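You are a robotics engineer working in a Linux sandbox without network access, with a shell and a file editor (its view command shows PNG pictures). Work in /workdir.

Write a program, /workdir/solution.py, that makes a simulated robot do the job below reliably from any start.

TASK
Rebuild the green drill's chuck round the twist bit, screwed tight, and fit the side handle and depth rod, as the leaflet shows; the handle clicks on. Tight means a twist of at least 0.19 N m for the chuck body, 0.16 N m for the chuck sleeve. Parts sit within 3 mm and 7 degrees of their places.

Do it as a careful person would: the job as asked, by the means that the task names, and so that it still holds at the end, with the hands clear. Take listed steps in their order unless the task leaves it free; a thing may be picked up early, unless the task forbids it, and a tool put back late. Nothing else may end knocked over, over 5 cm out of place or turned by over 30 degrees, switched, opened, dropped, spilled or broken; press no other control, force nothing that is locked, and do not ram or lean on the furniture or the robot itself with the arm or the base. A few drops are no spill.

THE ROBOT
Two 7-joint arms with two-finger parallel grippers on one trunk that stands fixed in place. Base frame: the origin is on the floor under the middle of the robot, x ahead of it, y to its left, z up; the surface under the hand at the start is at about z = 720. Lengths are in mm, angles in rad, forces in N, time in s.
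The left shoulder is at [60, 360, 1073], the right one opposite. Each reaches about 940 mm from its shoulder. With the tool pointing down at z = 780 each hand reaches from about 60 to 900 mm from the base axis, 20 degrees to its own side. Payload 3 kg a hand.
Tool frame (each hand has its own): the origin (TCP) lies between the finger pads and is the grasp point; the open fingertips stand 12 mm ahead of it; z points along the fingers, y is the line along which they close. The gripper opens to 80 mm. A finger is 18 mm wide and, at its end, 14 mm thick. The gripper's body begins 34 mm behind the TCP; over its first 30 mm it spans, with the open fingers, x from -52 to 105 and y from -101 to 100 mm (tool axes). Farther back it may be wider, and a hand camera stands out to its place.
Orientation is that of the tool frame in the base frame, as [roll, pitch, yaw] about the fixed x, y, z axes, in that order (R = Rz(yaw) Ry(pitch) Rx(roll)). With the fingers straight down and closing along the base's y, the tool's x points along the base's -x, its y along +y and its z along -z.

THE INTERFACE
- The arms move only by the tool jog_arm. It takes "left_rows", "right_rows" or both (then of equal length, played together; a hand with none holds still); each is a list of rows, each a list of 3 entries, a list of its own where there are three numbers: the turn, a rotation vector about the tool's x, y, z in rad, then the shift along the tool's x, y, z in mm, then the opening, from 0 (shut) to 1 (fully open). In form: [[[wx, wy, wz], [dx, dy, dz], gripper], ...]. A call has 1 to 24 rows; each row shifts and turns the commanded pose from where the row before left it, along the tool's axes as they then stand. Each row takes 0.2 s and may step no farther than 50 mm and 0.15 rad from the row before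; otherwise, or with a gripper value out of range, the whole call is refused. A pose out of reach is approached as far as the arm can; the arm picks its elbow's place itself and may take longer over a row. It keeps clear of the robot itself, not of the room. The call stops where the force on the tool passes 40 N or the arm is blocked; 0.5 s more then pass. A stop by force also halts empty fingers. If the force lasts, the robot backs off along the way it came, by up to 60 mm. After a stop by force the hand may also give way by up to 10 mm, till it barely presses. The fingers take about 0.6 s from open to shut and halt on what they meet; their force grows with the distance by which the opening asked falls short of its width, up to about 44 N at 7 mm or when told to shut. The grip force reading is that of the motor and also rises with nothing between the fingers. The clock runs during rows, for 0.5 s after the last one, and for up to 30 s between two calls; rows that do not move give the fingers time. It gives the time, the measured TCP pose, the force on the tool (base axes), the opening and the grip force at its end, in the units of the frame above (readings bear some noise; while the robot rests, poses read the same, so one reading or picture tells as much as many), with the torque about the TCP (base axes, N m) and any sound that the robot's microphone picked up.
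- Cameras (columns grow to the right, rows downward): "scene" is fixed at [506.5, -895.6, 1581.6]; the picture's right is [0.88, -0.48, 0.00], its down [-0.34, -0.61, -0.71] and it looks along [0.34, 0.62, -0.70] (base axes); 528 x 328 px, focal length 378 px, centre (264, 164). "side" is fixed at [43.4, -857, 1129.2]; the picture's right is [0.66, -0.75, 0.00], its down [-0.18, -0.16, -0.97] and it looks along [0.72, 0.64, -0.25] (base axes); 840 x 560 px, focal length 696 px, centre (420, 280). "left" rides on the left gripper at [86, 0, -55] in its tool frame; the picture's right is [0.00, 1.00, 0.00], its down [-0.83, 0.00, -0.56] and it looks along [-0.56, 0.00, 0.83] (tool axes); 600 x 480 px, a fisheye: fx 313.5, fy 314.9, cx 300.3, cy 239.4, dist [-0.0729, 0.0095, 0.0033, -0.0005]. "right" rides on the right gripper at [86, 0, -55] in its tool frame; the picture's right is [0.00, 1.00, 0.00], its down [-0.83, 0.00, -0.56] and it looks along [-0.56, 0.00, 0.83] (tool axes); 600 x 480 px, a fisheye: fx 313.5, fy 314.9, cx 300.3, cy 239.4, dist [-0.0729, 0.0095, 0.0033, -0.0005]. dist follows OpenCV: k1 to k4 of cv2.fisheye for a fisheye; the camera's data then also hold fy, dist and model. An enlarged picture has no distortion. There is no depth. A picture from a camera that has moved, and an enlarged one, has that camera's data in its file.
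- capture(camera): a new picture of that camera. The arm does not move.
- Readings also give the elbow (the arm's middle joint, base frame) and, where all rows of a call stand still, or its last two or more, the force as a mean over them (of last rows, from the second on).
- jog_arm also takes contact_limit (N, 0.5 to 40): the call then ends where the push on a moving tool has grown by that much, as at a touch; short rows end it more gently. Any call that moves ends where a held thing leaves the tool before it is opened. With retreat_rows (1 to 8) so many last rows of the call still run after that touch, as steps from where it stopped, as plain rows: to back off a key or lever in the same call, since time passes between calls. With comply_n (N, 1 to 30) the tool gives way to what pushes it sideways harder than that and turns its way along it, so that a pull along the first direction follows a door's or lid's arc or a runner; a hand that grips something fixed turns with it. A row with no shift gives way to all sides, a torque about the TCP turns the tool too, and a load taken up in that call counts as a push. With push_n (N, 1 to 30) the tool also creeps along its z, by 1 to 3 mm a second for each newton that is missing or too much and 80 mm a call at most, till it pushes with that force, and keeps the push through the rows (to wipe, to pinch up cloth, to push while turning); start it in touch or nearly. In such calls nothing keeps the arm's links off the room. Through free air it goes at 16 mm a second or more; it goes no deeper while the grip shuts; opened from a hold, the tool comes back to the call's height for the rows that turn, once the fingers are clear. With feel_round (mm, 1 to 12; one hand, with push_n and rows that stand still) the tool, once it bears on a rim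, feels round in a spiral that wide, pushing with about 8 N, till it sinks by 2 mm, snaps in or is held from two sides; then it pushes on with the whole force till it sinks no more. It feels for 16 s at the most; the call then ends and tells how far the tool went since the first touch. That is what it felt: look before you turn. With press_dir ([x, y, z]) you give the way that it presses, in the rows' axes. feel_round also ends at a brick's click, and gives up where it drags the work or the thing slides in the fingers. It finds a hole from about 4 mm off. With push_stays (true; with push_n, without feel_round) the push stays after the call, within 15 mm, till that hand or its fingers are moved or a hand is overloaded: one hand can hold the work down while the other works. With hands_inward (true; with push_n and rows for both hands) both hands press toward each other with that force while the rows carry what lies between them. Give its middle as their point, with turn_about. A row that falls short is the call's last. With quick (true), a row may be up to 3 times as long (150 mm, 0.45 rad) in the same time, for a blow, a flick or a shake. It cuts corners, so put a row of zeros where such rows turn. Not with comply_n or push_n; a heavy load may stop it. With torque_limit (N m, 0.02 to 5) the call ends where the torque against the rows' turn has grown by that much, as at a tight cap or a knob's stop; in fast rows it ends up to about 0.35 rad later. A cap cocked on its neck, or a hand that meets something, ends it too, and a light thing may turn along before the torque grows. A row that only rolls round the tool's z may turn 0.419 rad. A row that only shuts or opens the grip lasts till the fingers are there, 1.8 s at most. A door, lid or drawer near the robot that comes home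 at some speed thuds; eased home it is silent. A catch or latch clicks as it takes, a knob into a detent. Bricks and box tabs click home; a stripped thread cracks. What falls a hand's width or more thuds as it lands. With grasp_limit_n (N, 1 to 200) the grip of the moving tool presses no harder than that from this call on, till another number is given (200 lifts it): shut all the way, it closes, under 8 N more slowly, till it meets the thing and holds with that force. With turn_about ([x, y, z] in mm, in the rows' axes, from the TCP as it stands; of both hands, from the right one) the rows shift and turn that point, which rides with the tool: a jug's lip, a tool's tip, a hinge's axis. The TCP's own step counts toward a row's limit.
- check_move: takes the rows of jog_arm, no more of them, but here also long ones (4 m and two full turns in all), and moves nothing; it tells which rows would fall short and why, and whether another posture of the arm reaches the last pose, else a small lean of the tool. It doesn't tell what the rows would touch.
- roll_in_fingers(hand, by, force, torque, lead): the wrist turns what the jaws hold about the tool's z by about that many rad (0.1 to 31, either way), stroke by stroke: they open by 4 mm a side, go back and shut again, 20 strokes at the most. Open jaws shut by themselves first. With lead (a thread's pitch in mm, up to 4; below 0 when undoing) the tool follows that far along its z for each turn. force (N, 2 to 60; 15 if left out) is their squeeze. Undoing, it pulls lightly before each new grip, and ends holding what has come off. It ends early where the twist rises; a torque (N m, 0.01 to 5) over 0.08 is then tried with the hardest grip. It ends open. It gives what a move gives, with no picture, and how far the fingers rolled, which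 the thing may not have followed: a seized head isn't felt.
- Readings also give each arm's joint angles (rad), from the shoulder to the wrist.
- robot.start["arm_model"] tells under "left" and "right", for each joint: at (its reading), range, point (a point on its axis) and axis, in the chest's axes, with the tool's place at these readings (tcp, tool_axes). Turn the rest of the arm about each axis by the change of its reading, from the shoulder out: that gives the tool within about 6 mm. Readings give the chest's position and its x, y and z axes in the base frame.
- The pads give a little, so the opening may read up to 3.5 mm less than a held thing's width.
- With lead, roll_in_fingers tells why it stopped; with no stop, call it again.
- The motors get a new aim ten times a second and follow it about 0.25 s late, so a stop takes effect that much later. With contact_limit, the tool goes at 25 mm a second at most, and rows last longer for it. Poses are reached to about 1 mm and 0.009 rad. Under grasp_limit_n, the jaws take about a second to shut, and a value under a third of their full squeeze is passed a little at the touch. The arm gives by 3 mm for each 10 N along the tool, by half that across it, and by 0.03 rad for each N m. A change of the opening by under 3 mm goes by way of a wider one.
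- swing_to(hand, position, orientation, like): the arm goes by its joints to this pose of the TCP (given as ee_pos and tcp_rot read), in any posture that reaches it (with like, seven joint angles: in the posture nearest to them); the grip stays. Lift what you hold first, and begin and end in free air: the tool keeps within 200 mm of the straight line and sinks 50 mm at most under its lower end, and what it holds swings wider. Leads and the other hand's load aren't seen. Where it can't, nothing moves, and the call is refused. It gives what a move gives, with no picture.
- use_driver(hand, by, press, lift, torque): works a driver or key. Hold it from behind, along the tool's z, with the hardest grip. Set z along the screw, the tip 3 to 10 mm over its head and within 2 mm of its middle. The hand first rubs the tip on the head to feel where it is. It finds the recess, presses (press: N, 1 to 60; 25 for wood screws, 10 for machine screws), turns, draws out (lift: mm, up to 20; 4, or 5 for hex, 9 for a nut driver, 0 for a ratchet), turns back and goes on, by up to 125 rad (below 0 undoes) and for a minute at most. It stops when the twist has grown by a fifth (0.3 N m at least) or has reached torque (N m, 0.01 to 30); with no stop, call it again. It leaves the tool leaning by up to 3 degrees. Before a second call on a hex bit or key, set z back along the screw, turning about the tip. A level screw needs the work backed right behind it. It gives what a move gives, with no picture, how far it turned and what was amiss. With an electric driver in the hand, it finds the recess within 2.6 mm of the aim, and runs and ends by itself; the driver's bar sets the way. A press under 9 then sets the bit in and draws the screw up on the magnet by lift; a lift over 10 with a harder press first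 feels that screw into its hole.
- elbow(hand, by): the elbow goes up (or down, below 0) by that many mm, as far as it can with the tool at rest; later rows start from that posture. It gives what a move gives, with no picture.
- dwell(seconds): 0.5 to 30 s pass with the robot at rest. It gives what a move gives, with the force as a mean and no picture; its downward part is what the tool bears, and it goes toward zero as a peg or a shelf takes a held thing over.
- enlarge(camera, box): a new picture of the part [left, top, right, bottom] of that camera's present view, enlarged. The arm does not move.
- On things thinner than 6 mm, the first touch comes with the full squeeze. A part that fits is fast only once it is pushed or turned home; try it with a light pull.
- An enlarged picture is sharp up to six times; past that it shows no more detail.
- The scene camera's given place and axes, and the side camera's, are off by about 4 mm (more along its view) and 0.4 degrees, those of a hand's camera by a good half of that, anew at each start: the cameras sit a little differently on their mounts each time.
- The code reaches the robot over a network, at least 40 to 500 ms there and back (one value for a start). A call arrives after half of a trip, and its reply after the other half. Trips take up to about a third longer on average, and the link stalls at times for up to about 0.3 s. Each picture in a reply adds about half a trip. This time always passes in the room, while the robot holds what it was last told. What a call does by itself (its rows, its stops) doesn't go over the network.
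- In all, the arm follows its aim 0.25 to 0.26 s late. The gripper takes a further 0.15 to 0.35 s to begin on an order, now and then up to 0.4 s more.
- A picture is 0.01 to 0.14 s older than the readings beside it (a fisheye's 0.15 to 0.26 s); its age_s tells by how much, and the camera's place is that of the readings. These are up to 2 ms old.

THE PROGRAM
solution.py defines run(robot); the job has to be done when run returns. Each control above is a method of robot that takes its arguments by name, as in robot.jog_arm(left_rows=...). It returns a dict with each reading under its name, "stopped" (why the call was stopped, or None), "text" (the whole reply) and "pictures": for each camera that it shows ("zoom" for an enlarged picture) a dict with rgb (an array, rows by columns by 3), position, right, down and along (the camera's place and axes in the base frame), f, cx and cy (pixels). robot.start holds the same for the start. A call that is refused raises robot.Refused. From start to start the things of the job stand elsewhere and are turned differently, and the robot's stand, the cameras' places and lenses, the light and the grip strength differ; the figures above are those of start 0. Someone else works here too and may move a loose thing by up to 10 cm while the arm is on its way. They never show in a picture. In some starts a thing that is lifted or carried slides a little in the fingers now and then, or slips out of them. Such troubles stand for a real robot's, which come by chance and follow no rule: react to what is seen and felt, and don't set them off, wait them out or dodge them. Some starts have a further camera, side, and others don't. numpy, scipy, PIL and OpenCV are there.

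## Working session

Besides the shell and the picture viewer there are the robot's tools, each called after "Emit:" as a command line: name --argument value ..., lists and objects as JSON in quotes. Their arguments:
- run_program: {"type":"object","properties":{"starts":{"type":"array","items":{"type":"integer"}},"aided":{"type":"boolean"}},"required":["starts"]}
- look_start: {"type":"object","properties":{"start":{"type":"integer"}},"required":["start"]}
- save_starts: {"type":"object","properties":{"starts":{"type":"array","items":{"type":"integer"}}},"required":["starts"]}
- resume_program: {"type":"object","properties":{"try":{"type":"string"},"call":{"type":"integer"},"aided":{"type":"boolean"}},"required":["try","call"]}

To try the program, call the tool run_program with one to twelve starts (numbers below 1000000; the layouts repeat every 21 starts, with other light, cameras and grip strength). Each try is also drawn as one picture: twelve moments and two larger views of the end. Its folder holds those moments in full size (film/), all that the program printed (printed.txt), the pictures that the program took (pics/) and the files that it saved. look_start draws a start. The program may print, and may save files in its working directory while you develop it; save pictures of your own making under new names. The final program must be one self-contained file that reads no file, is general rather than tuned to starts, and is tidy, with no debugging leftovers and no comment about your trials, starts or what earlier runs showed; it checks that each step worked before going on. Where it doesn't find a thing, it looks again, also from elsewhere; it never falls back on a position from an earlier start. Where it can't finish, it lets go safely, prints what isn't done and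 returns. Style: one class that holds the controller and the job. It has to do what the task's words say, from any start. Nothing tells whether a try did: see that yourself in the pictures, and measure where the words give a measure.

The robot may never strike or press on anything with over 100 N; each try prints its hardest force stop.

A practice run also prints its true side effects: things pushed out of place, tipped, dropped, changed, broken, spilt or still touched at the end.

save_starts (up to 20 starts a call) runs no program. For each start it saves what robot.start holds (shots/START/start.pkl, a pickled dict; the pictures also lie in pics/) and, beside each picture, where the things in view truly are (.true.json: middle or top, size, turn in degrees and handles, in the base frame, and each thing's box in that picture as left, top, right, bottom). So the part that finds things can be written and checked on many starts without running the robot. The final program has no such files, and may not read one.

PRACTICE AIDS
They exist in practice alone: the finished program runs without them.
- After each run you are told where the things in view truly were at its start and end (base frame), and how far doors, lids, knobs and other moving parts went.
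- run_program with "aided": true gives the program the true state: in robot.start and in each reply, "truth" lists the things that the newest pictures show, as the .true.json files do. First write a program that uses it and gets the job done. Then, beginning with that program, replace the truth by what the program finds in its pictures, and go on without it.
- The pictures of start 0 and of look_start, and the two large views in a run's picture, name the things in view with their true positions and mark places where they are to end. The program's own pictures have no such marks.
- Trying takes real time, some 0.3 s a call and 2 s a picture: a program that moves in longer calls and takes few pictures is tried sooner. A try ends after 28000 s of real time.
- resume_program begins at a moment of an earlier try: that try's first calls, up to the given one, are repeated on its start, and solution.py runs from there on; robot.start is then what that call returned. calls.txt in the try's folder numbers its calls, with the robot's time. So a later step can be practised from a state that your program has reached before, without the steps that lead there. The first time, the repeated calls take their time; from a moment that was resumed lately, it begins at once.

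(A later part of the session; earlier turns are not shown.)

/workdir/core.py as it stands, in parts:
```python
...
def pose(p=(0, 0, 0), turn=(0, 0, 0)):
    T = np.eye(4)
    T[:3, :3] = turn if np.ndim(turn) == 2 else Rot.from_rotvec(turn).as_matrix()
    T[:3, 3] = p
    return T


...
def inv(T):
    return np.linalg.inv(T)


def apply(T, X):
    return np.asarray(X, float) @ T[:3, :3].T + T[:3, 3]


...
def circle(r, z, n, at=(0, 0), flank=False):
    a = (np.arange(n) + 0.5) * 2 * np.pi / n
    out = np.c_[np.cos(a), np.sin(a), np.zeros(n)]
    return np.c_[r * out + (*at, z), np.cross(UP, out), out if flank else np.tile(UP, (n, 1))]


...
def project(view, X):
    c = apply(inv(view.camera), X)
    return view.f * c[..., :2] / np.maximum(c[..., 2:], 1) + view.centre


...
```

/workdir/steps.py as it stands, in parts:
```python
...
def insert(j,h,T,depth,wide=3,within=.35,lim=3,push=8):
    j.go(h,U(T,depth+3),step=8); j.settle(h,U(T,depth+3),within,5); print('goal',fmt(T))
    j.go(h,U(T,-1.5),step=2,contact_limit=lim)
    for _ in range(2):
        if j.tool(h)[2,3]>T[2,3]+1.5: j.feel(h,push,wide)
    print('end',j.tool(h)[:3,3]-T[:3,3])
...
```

```bash
cd /workdir; ls -la --time-style=full-iso runs/013*/rec/0001.pkl runs/013*/mount.pkl | cut -c30-; grep -h mount runs/013*/printed.txt
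```

```text
 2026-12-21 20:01:34.044511207 +0000 runs/013_start22/mount.pkl
 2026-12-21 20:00:40.995569901 +0000 runs/013_start22/rec/0001.pkl
 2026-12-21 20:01:11.947454756 +0000 runs/013_start23/mount.pkl
 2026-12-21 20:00:19.928347369 +0000 runs/013_start23/rec/0001.pkl
 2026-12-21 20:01:02.515044216 +0000 runs/013_start25/mount.pkl
 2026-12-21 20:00:19.316101825 +0000 runs/013_start25/rec/0001.pkl
 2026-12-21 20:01:32.911276802 +0000 runs/013_start26/mount.pkl
 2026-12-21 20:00:39.824793890 +0000 runs/013_start26/rec/0001.pkl
 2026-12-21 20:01:31.638210953 +0000 runs/013_start27/mount.pkl
 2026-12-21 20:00:41.186809233 +0000 runs/013_start27/rec/0001.pkl
 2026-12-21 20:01:09.297478414 +0000 runs/013_start28/mount.pkl
 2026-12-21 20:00:20.119624421 +0000 runs/013_start28/rec/0001.pkl
 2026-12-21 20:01:58.029129536 +0000 runs/013_start29/mount.pkl
 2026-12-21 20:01:03.027130832 +0000 runs/013_start29/rec/0001.pkl
 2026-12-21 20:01:14.905703787 +0000 runs/013_start33/mount.pkl
 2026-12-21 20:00:19.487340536 +0000 runs/013_start33/rec/0001.pkl
 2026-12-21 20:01:57.536412375 +0000 runs/013_start34/mount.pkl
 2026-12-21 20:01:02.958876693 +0000 runs/013_start34/rec/0001.pkl
 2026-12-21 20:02:03.274935987 +0000 runs/013_start35/mount.pkl
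 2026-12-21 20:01:02.307634534 +0000 runs/013_start35/rec/0001.pkl
 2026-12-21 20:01:58.853040907 +0000 runs/013_start38/mount.pkl
 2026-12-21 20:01:02.559240568 +0000 runs/013_start38/rec/0001.pkl
 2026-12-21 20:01:27.021113754 +0000 runs/013_start40/mount.pkl
 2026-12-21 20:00:40.712899218 +0000 runs/013_start40/rec/0001.pkl
mount right [ 83.72  -2.52 -47.7 ] 0.9390888
mount left [ 82.92   0.5  -50.15] 0.94778043
mount right [ 87.9   -0.27 -56.58] 0.95477855
mount left [ 84.52   1.89 -56.52] 0.9359603
mount right [ 85.09  -1.8  -54.39] 0.70238096
mount left [ 84.74  -1.73 -53.99] 0.9403846
mount right [ 88.66  -0.23 -54.26] 0.9740771
mount left [ 82.64   2.   -50.27] 0.9750775
mount right [ 86.     0.45 -47.63] 0.95238096
mount left [ 83.57  -1.41 -53.24] 0.9880952
mount right [ 87.61  -1.95 -53.33] 0.9601324
mount left [ 86.8   -1.49 -57.04] 0.9702381
mount right [ 87.14  -0.1  -55.58] 0.98854864
mount left [ 87.16   0.21 -54.38] 0.95138043
mount right [ 86.09  -1.48 -57.06] 0.92975795
mount left [ 85.07   0.79 -54.81] 0.9865626
mount right [ 82.93  -0.56 -53.44] 0.97413
mount left [ 84.24  -0.15 -55.11] 0.9518745
mount right [ 85.06  -1.25 -55.81] 0.89285713
mount left [ 86.33  -1.08 -57.37] 0.9404762
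mount right [ 83.44   0.01 -52.95] 0.9031156
mount left [ 84.39   0.35 -53.25] 0.9345238
mount right [ 85.07  -1.31 -52.79] 0.9464286
mount left [ 84.33  -0.87 -52.02] 0.9219567
```

```bash
cd /workdir
cat > t3.py <<'E'
import sys; sys.path.insert(0,'/workdir')
from dev import *
def load(run,n):
    name,k,r=pickle.load(open(f'/workdir/runs/{run}/rec/{n:04d}.pkl','rb'))
    for p in r.get('pictures',{}).values(): p['rgb']=cv2.imdecode(p['rgb'],1)
    return r
def toolof(r,h): return pose(r[h+'_ee_pos'],Rot.from_euler('xyz',r[h+'_tcp_rot']).as_matrix())
if __name__=='__main__':
  ims=[]
  for n in (25,28):
    p=load('013_start25',n)['pictures']['side']; T=toolof(load('013_start25',n-1),'right')
    v=Record(camera=pose(p['position'],np.array([p['right'],p['down'],p['along']]).T),f=p['f'],centre=np.array([p['cx'],p['cy']]))
    c=project(v,apply(T,(0,0,-110))); k=3
    x0,y0=int(c[0]-135),int(c[1]-160); y0=max(y0,0)
    im=cv2.resize(p['rgb'][y0:y0+320,x0:x0+270,::-1],None,fx=k,fy=k,interpolation=cv2.INTER_CUBIC)
    print(apply(inv(T),p['position']))
    ax=1 if n==25 else 0
    for z in range(0,-300,-20):
        for s in range(-120,121,20):
            X=[0,0,z]; X[ax]=s
            u=(project(v,apply(T,X))-(x0,y0))*k
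            cv2.circle(im,(int(u[0]),int(u[1])),3 if s%100 or z%100 else 6,(0,0,255) if s==0 else (0,255,0) if s>0 else (255,100,0),-1)
    ims.append(im)
  cv2.imwrite('tmp/m.png',np.hstack(ims))
E
python3 t3.py
```

```text
[ 873.18  -33.1  -228.99]
[  37.65  873.07 -228.19]
```

View /workdir/tmp/m.png

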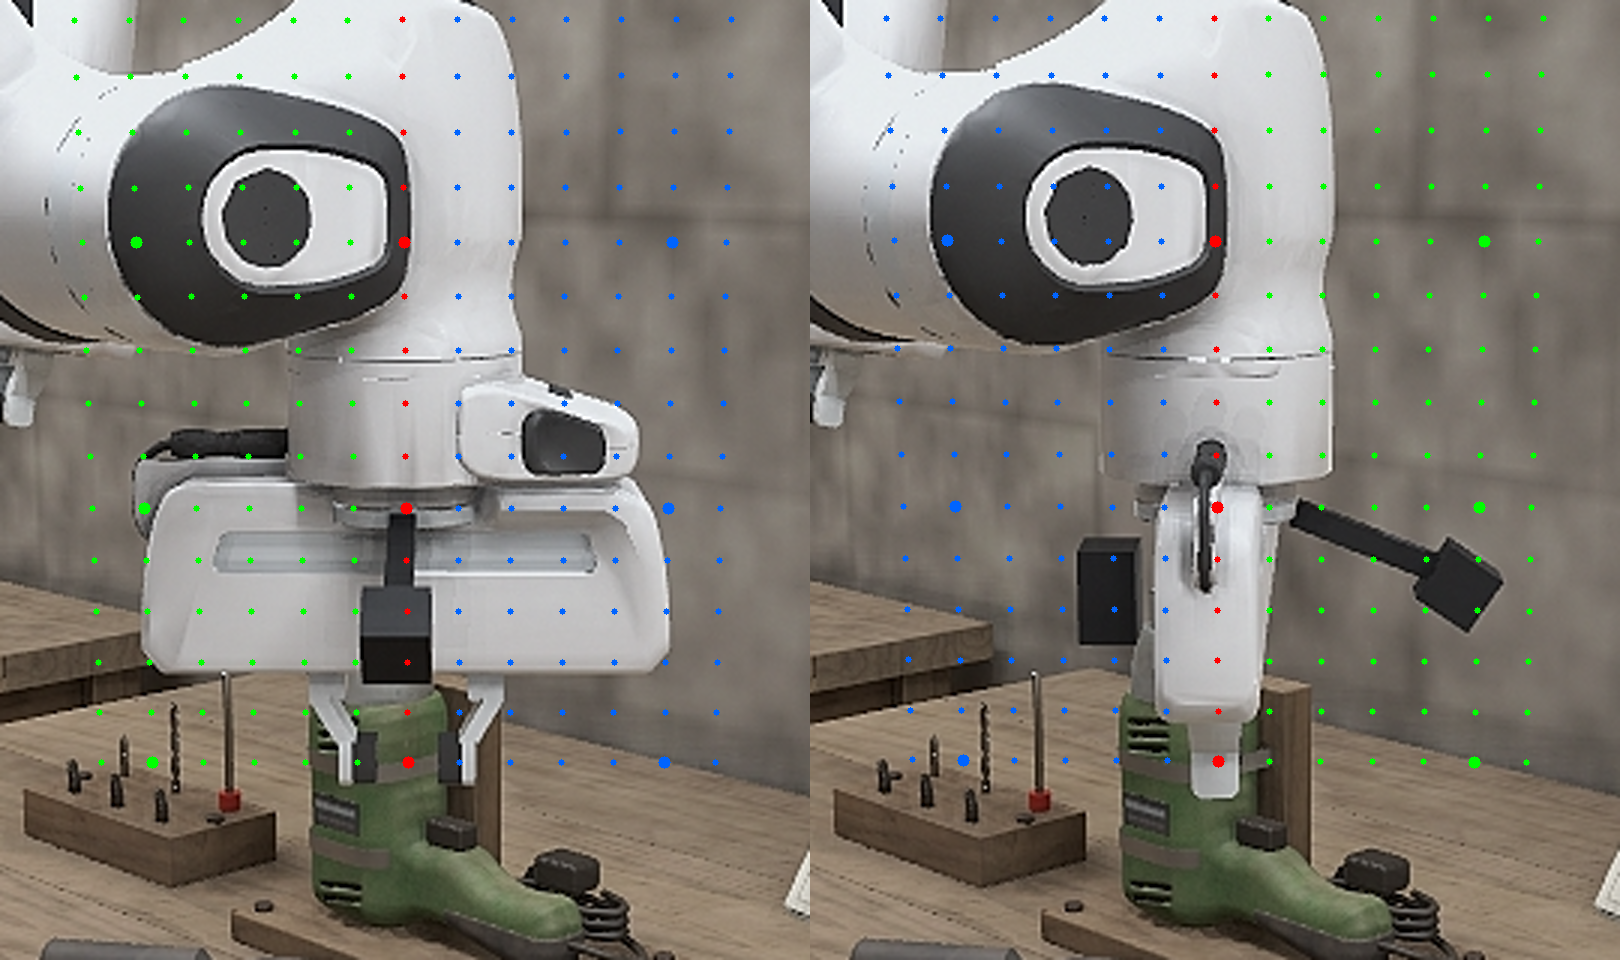

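```bash
cd /workdir && ls && wc -l *.py
```

```text
__pycache__
ba1.py
base.py
core.py
dev.py
ef.py
exp.py
f1.py
f2.py
f3.py
g1.py
g2.py
g3.py
g4.py
ik.py
job.py
lib.py
mont.py
pics
pl.sh
runs
shots
solution.py
start0
steps.py
t1.py
t2.py
t3.py
tmp
tr.py
   37 ba1.py
   55 base.py
  365 core.py
   40 dev.py
   98 ef.py
   16 exp.py
    9 f1.py
   12 f2.py
   15 f3.py
   23 g1.py
   26 g2.py
    9 g3.py
   36 g4.py
   31 ik.py
  102 job.py
   32 lib.py
    7 mont.py
   22 solution.py
  150 steps.py
   22 t1.py
    6 t2.py
   24 t3.py
    6 tr.py
 1143 total
```

```bash
cd /workdir && cat core.py
```

```text
"""Rebuilds the drill's chuck and fits the side handle and the depth rod.

Lengths are in mm and angles in rad. A pose is a 4 x 4 matrix, and a hold is the pose of a part
in the tool's frame. Parts are measured by fitting their edges to the hand cameras' pictures.
"""
from types import SimpleNamespace as Record

import cv2
import numpy as np
from scipy.spatial import ConvexHull
from scipy.spatial.transform import Rotation as Rot

DEG = np.pi / 180
UP = np.array([0.0, 0.0, 1.0])
DOWN = np.diag([-1.0, 1.0, -1.0])
SIDE = {'right': 1, 'left': -1}
PAD = 3.8                   # the pads' middle along the tool's z
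TIP = 12.3                  # the fingertips along the tool's z


# ---------------------------------------------------------------- poses

def pose(p=(0, 0, 0), turn=(0, 0, 0)):
    T = np.eye(4)
    T[:3, :3] = turn if np.ndim(turn) == 2 else Rot.from_rotvec(turn).as_matrix()
    T[:3, 3] = p
    return T


def upright(p, yaw=0.0):
    return pose(p, yaw * UP)


def inv(T):
    return np.linalg.inv(T)


def apply(T, X):
    return np.asarray(X, float) @ T[:3, :3].T + T[:3, 3]


def shifted(T, by):
    return pose(by) @ T


def yaw_of(T):
    return np.arctan2(T[1, 0], T[0, 0])


def wrap(a, period=2 * np.pi):
    return (a + period / 2) % period - period / 2


def gap(A, B):
    """The distance and the angle between two poses."""
    return np.linalg.norm(A[:3, 3] - B[:3, 3]), Rot.from_matrix(A[:3, :3].T @ B[:3, :3]).magnitude()


def tool_at(p, yaw=0.0, lean=0.0, back=PAD):
    """A tool pose with p between the pads. The camera sits opposite to yaw; the fingers lean toward yaw."""
    R = Rot.from_euler('ZY', [yaw, -lean]).as_matrix() @ DOWN
    return pose(np.asarray(p, float) - back * R[:, 2], R)


def split(hand, T):
    """A tool pose as position, lean (a rotation vector) and yaw, the yaw within that wrist's range."""
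    axis = np.cross(-UP, T[:3, 2])
    lean = axis / max(np.linalg.norm(axis), 1e-9) * np.arccos(np.clip(-T[2, 2], -1, 1))
    middle = SIDE[hand] * 62 * DEG
    yaw = yaw_of(Rot.from_rotvec(-lean).as_matrix() @ T[:3, :3] @ DOWN)
    return np.r_[T[:3, 3], lean, middle + wrap(yaw - middle)]


def line(hand, A, B, step, turn):
    """The poses after A on the straight way to B."""
    a, b = split(hand, A), split(hand, B)
    d = b - a
    n = int(max(1, np.ceil(np.linalg.norm(d[:3]) / step), np.ceil((np.linalg.norm(d[3:6]) + abs(d[6])) / turn)))
    return [pose(v[:3], v[3:6]) @ upright((0, 0, 0), v[6]) @ pose(turn=DOWN) for v in np.linspace(a, b, n + 1)[1:]]


# ---------------------------------------------------------------- shapes
# A shape has convex solids, whose outline is seen, and marks: edges on its faces. An edge is
# sampled as rows of point, direction and the normal of its face.

def lathe(*profile, at=(0, 0)):
    a = np.arange(48) * np.pi / 24
    return np.vstack([np.c_[at[0] + r * np.cos(a), at[1] + r * np.sin(a), np.full(48, z)] for r, z in profile])


def mirrored(*corners):
    return np.array([(x, s * y, z) for x, y, z in corners for s in (-1, 1)], float)


def block(lo, hi):
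    return np.array([(x, y, z) for x in (lo[0], hi[0]) for y in (lo[1], hi[1]) for z in (lo[2], hi[2])], float)


def circle(r, z, n, at=(0, 0), flank=False):
    a = (np.arange(n) + 0.5) * 2 * np.pi / n
    out = np.c_[np.cos(a), np.sin(a), np.zeros(n)]
    return np.c_[r * out + (*at, z), np.cross(UP, out), out if flank else np.tile(UP, (n, 1))]


def segment(a, b, n, normal=UP):
    a, b = np.array(a, float), np.array(b, float)
    along = np.linspace(0.15, 0.85, n)[:, None]
    return np.c_[a + along * (b - a), np.tile(np.r_[(b - a) / np.linalg.norm(b - a), normal], (n, 1))]


def polygon(corners, n):
    return np.vstack([segment(a, b, n) for a, b in zip(corners, np.roll(corners, -1, 0))])


def shape(solids=(), marks=(), step=1.5, floor=-np.inf):
    marks = np.vstack(marks) if len(marks) else np.zeros((0, 9))
    return Record(solids=list(solids), marks=marks, step=step, floor=floor, points=np.vstack([*solids, marks[:, :3]]))


def finger_edges(width, side):
    out = np.array([1, side, 1])
    ends = np.array([[(7.91, 9.6, 10.22), (8.49, 9.41, -4.6)], [(9.04, 8.1, -4.82), (-8.88, 8.1, -4.87)],
                     [(8.51, 0, -4.6), (8.49, 9.41, -4.6)], [(-8.46, -0.11, -4.88), (-8.88, 8.1, -4.87)],
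                     [(5.85, -0.21, 12.33), (8.34, 14.18, 10.8)], [(8.34, 14.18, 10.8), (8.21, 14.45, -5.25)]])
    return np.vstack([segment(a, b, 14, (1, 0, 0)) for a, b in (ends + (0, width / 2, 0)) * out])


def finger_solids(width):
    w = width / 2
    tip = block((-9.3, w - 0.5, -5.5), (9.3, w + 15, 12.8))
    shank = np.vstack([block((-9.5, w + 7.5, -5), (9.5, w + 17, -5)), block((-12, w + 15, -36), (12, w + 32, -22))])
    return [s * (1, side, 1) for s in (tip, shank) for side in (-1, 1)]


# The drill's frame lies on top of its collar, with x along the pistol grip.
NOSE_HEIGHT = 220.0
NOSE = shape(marks=[circle(4.9, 16.9, 24), circle(8.9, 3.85, 30, flank=True), circle(8.9, 0, 24, flank=True),
                    circle(19.55, 0, 60, flank=True), circle(21.4, -1.8, 60, flank=True),
                    circle(21.4, -21.9, 60, flank=True), circle(26.9, -21.9, 50, flank=True)])

# Each part's frame lies in the middle of its foot (the handle's: under its ring, x toward the lug).
RING_TOP, ROD_HOLE = 18.3, 39.8
HANDLE = shape(
    [lathe((28.85, 0), (28.85, RING_TOP)), block((27, -7.4, 0), (47.5, 7.4, RING_TOP)),
     block((-46, -9, 0), (-27, 9, RING_TOP)),
     lathe((10, 42), (14.9, 48), (14.9, 134), (12, 138))[:, ::-1] * (-1, 1, 1) + (0, 0, 15)],
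    [circle(21.65, RING_TOP, 60), circle(3.3, RING_TOP, 16, (ROD_HOLE, 0))], step=3)

BODY_TOP, SLOT = 33.0, 9.15
SLOTS = [polygon(apply(upright((0, 0, BODY_TOP), k * 120 * DEG),
                       [(4.86, -3.3, 0), (13.44, -3.3, 0), (13.44, 3.3, 0), (4.86, 3.3, 0)]), 7) for k in range(3)]
FACE = shape(marks=[circle(3.3, BODY_TOP, 20), circle(14.3, BODY_TOP, 36), *SLOTS])
BODY = shape([lathe((19.4, 1), (19.4, 8)), lathe((15.2, 8), (15.2, 32), (14.3, BODY_TOP))], [FACE.marks], step=3)

SLEEVE = shape([lathe((20.5, 0), (21.3, 1.5), (21.3, 21), (14.06, 36))],
               [circle(10.67, 36, 40), circle(14.06, 36, 40)], step=2)

JAW = shape([block((-4, -3, 0), (4, 3, 15.8)),
             mirrored((4, 3, 15.8), (-3.2, 3, 15.8), (-5.8, 0.7, 15.8), (-0.6, 3, 30.7), (-3.2, 3, 30.7),
                      (-5.8, 0.7, 30.7), (-1, 2.4, 32), (-4.8, 0.7, 32))], step=0.6)

BIT = shape([lathe((2.6, 0), (3, 0.5), (3, 91), (0.3, 93))], step=1.2)
ROD = shape([lathe((2.6, 0), (3, 0.5), (3, 124.5), (2.6, 125)), lathe((7.5, 30), (7.5, 42))], step=1.2)


def edges(form, eye, hiders=()):
    """The edges of a shape that are seen from eye: rows of point, direction and 1 for its outline."""
    look = form.points.mean(0) - eye
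    look /= np.linalg.norm(look)
    right = np.cross(look, (0.31, 0.52, 0.79))
    right /= np.linalg.norm(right)
    plane = np.c_[right, np.cross(look, right)]

    def flat(X):
        return (X - eye) @ plane / np.maximum((X - eye) @ look, 1)[:, None]

    def outside(E, hull):
        return (flat(E[:, :3]) @ hull.equations[:, :2].T + hull.equations[:, 2]).max(1) > 1e-3

    hulls = [ConvexHull(flat(s)) for s in form.solids]
    marks = form.marks[((eye - form.marks[:, :3]) * form.marks[:, 6:]).sum(1) > 0]
    found = [np.c_[marks[:, :6], np.zeros(len(marks))]]
    for solid, hull in zip(form.solids, hulls):
        corner = solid[hull.vertices]
        side = np.roll(corner, -1, 0) - corner
        length = np.linalg.norm(side, axis=1)
        s = np.arange(form.step / 2, length.sum(), form.step)
        i = np.searchsorted(np.cumsum(length), s)
        along = side[i] / length[i, None]
        E = np.c_[corner[i] + along * (s - np.cumsum(length)[i] + length[i])[:, None], along, np.ones(len(s))]
        for other in hulls:
            if other is not hull:
                E = E[outside(E, other)]
        found.append(E[E[:, 2] > form.floor])
    E = np.vstack(found)
    for solid in hiders:
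        E = E[outside(E, ConvexHull(flat(solid)))]
    return E


# ---------------------------------------------------------------- fitting shapes to pictures

def project(view, X):
    c = apply(inv(view.camera), X)
    return view.f * c[..., :2] / np.maximum(c[..., 2:], 1) + view.centre


def seen_edges(view, form, T):
    hiders = [apply(inv(T), s) for s in view.hiders]
    return edges(form, apply(inv(T), view.camera[:3, 3]), hiders)


def in_picture(view, E, T):
    """Where edges lie in a picture, their normals (outward for an outline), and which are inside it."""
    uv = project(view, apply(T, E[:, :3]))
    along = project(view, apply(T, E[:, :3] + 0.05 * E[:, 3:6])) - uv
    along /= np.linalg.norm(along, axis=1, keepdims=True) + 1e-12
    inside = ((uv > 4) & (uv < np.array(view.log.shape[1::-1]) - 4)).all(1)
    return uv, along[:, ::-1] * (1, -1), inside


def scale_at(view, form, T):
    return view.f / np.linalg.norm(apply(T, form.points.mean(0)) - view.camera[:3, 3])


def nearest_edges(view, uv, normal, reach):
    """The offset along each normal to the best edge within reach pixels, and that edge's strength."""
    s = np.arange(-int(reach) - 2, int(reach) + 3.0)
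    across = np.linspace(-3, 3, 5)[:, None] * (normal[:, None, None, ::-1] * (1, -1))
    at = (uv[:, None, None] + s[:, None, None] * normal[:, None, None] + across - 0.5).astype(np.float32)
    at = at.reshape(len(uv), -1, 2)
    colour = cv2.remap(view.log, at[..., 0], at[..., 1], cv2.INTER_LINEAR, borderMode=cv2.BORDER_REPLICATE)
    colour = colour.reshape(len(uv), len(s), 5, 3).mean(2)
    slope = np.linalg.norm(colour[:, 2:] - colour[:, :-2], axis=2)
    before, here, after = slope[:, :-2], slope[:, 1:-1], slope[:, 2:]
    merit = ((here >= before) & (here >= after)) * np.minimum(here, 0.25) * np.exp(-1.4 * (s[2:-2] / reach) ** 2)
    best = np.arange(len(uv)), merit.argmax(1)
    a, b, c = before[best], here[best], after[best]
    offset = s[2:-2][best[1]] + np.clip(0.5 * (a - c) / (a - 2 * b + c - 1e-9), -0.5, 0.5)
    return offset, (merit[best] > 0) * np.clip((b - 0.02) / 0.06, 0, 1)


def fit(views, form, T, spread, reaches=(1.2, 0.8, 0.5, 0.3, 0.2), about=None):
    """Refines the pose T of a shape. spread: how far it may be off (shift, turn) in the frame about.

    Returns the pose and the share of the shape's edges that the pictures bear out."""
    about = T if about is None else about
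    spread = np.asarray(spread, float)

    def placed(x):
        return about @ pose(*(x * spread).reshape(2, 3)) @ inv(about) @ T

    x, share = np.zeros(6), 0.0
    for reach in reaches:
        slopes, misses, weights, sizes = [], [], [], []
        for view in views:
            E = seen_edges(view, form, placed(x))
            uv, normal, inside = in_picture(view, E, placed(x))
            if inside.sum() < 8:
                return T, 0.0
            E, uv, normal = E[inside], uv[inside], normal[inside]
            pixels = max(3.0, reach * scale_at(view, form, T))
            offset, weight = nearest_edges(view, uv, normal, pixels)
            slopes.append(np.array([((project(view, apply(placed(x + 1e-3 * e), E[:, :3])) - uv) * normal).sum(1)
                                    for e in np.eye(6)]).T * 1e3)
            misses.append(offset)
            weights.append(weight)
            sizes.append(np.full(len(E), pixels))
        J, miss, weight, size = map(np.concatenate, (slopes, misses, weights, sizes))
        step = np.zeros(6)
        for _ in range(12):
            w = 0.3 * weight / (1 + (4 * (miss - J @ step) / size) ** 2) ** 1.5
            step = np.linalg.solve(J.T @ (J * w[:, None]) + np.eye(6), J.T @ (w * miss) - x)
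        x = x + step
        share = np.mean(np.minimum(2 * weight, 1) * (abs(miss - J @ step) < 0.6 * size))
    return placed(x), share


def search(views, form, starts, shifts, grain):
    """Of all start poses with all shifts (spaced by grain), the pose whose edges match best."""
    merit = np.zeros((len(starts), len(shifts)))
    for view in views:
        blur = max(1.0, 0.6 * grain * scale_at(view, form, starts[0]))
        soft = cv2.GaussianBlur(view.log, (0, 0), blur)
        slope = np.stack([cv2.Sobel(soft, -1, 1, 0), cv2.Sobel(soft, -1, 0, 1)], -1) * blur
        for i, T in enumerate(starts):
            E = seen_edges(view, form, T)
            if len(E) < 8:
                continue
            E = E[::1 + len(E) // 200]
            normal = in_picture(view, E, T)[1].astype(np.float32)
            uv = project(view, apply(T, E[:, :3]) + shifts[:, None]).astype(int)
            inside = ((uv >= 0) & (uv < soft.shape[1::-1])).all(2)
            uv *= inside[..., None]
            across = np.einsum('snck,nk->snc', slope[uv[..., 1], uv[..., 0]], normal)
            merit[i] += (np.tanh(np.linalg.norm(across, axis=2)) * inside).mean(1)
    i, k = np.unravel_index(merit.argmax(), merit.shape)
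    return shifted(starts[i], shifts[k])


def grid(grain, *spans):
    """Shifts on a lattice, up to each of the given vectors either way."""
    shifts = np.zeros((1, 3))
    for span in np.array(spans, float):
        n = int(np.ceil(np.linalg.norm(span) / grain))
        shifts = (shifts[:, None] + np.linspace(-1, 1, 2 * n + 1)[:, None] * span).reshape(-1, 3)
    return shifts


# ---------------------------------------------------------------- reach and room

def joints_for(model, chest, hand, poses):
    """For each tool pose: how far its joints stay from their ends (below 0: out of reach)."""
    poses = np.array(poses)
    side = SIDE[hand]
    lo, hi = np.array(model['range']).T + [[0.06], [-0.06]]
    lo[3], lo[2], hi[2] = 0.47, -0.7, 0.7
    out = poses[:, :2, 3] - model['point'][0][:2]
    q = np.tile([0, 0.7, 0, 1.5, 0, 0.5, 0], (len(poses), 1))
    q[:, 0] = side * np.arctan2(out[:, 1], out[:, 0])
    q[:, 6] = q[:, 0] - side * np.array([split(hand, T)[6] for T in poses])
    for _ in range(35):
        q = np.clip(q, lo, hi)
        R, p, axes, points = np.tile(np.eye(3), (len(q), 1, 1)), np.tile(chest, (len(q), 1)), [], []
        for i, (axis, point) in enumerate(zip(np.array(model['axis']), np.array(model['point']))):
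            axes.append(R @ axis)
            points.append(R @ point + p)
            R = R @ Rot.from_rotvec(np.outer(q[:, i] - model['at'][i], axis)).as_matrix()
            p = points[-1] - R @ point
        tcp, axes, points = R @ model['tcp'] + p, np.stack(axes, 1), np.stack(points, 1)
        turn = poses[:, :3, :3] @ np.array(model['tool_axes']) @ R.transpose(0, 2, 1)
        miss = np.c_[(poses[:, :3, 3] - tcp) / 300, Rot.from_matrix(turn).as_rotvec()][..., None]
        J = np.concatenate([np.cross(axes, tcp[:, None] - points) / 300, axes], 2)
        pull = (J @ miss)[..., 0]
        J = J * ~((q <= lo) & (pull < 0) | (q >= hi) & (pull > 0))[..., None]
        step = (J @ np.linalg.solve(J.transpose(0, 2, 1) @ J + 1e-3 * np.eye(6), miss))[..., 0]
        q = q + step / np.maximum(1, abs(step).max(1, keepdims=True) / 0.3)
    spare = np.maximum(np.minimum(q - lo, hi - q)[:, [3, 5, 6]].min(1), 0)
    return np.where(np.linalg.norm(miss[..., 0], axis=1) < 0.004, spare, -1.0)


def cloud(lo, hi, step=8.0):
    """Points on the surface of a box."""
    X = np.stack(np.meshgrid(*[np.linspace(a, b, int(np.ceil((b - a) / step)) + 1) for a, b in zip(lo, hi)]), -1)
    X = X.reshape(-1, 3)
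    return X[(np.isclose(X, lo) | np.isclose(X, hi)).any(1)]


def gripper_boxes(width):
    w = width / 2
    return np.array([[(-8.5, w, -5), (8.5, w + 14.5, TIP)], [(-8.5, -w - 14.5, -5), (8.5, -w, TIP)],
                     [(-11, w + 8, -34), (11, w + 28, -5)], [(-11, -w - 28, -34), (11, -w - 8, -5)],
                     [(-32, -102, -100), (32, 102, -34)], [(68, -22, -85), (106, 22, -46)],
                     [(30, -12, -110), (85, 12, -70)], [(-55, -55, -270), (55, 55, -100)]], float)


def room(T, boxes, points, table):
    """The least distance from boxes that ride on the tool at T to the points and to the table."""
    middle, half = boxes.mean(1), (boxes[:, 1] - boxes[:, 0]) / 2
    least = (apply(T, middle)[:, 2] - half @ abs(T[2, :3])).min() - table + 3
    X = apply(inv(T), points)
    X = X[((X > boxes.min((0, 1)) - 30) & (X < boxes.max((0, 1)) + 30)).all(1)]
    if len(X):
        least = min(least, np.linalg.norm(np.maximum(abs(X[:, None] - middle) - half, 0), axis=2).min())
    return min(least, 30.0)
```

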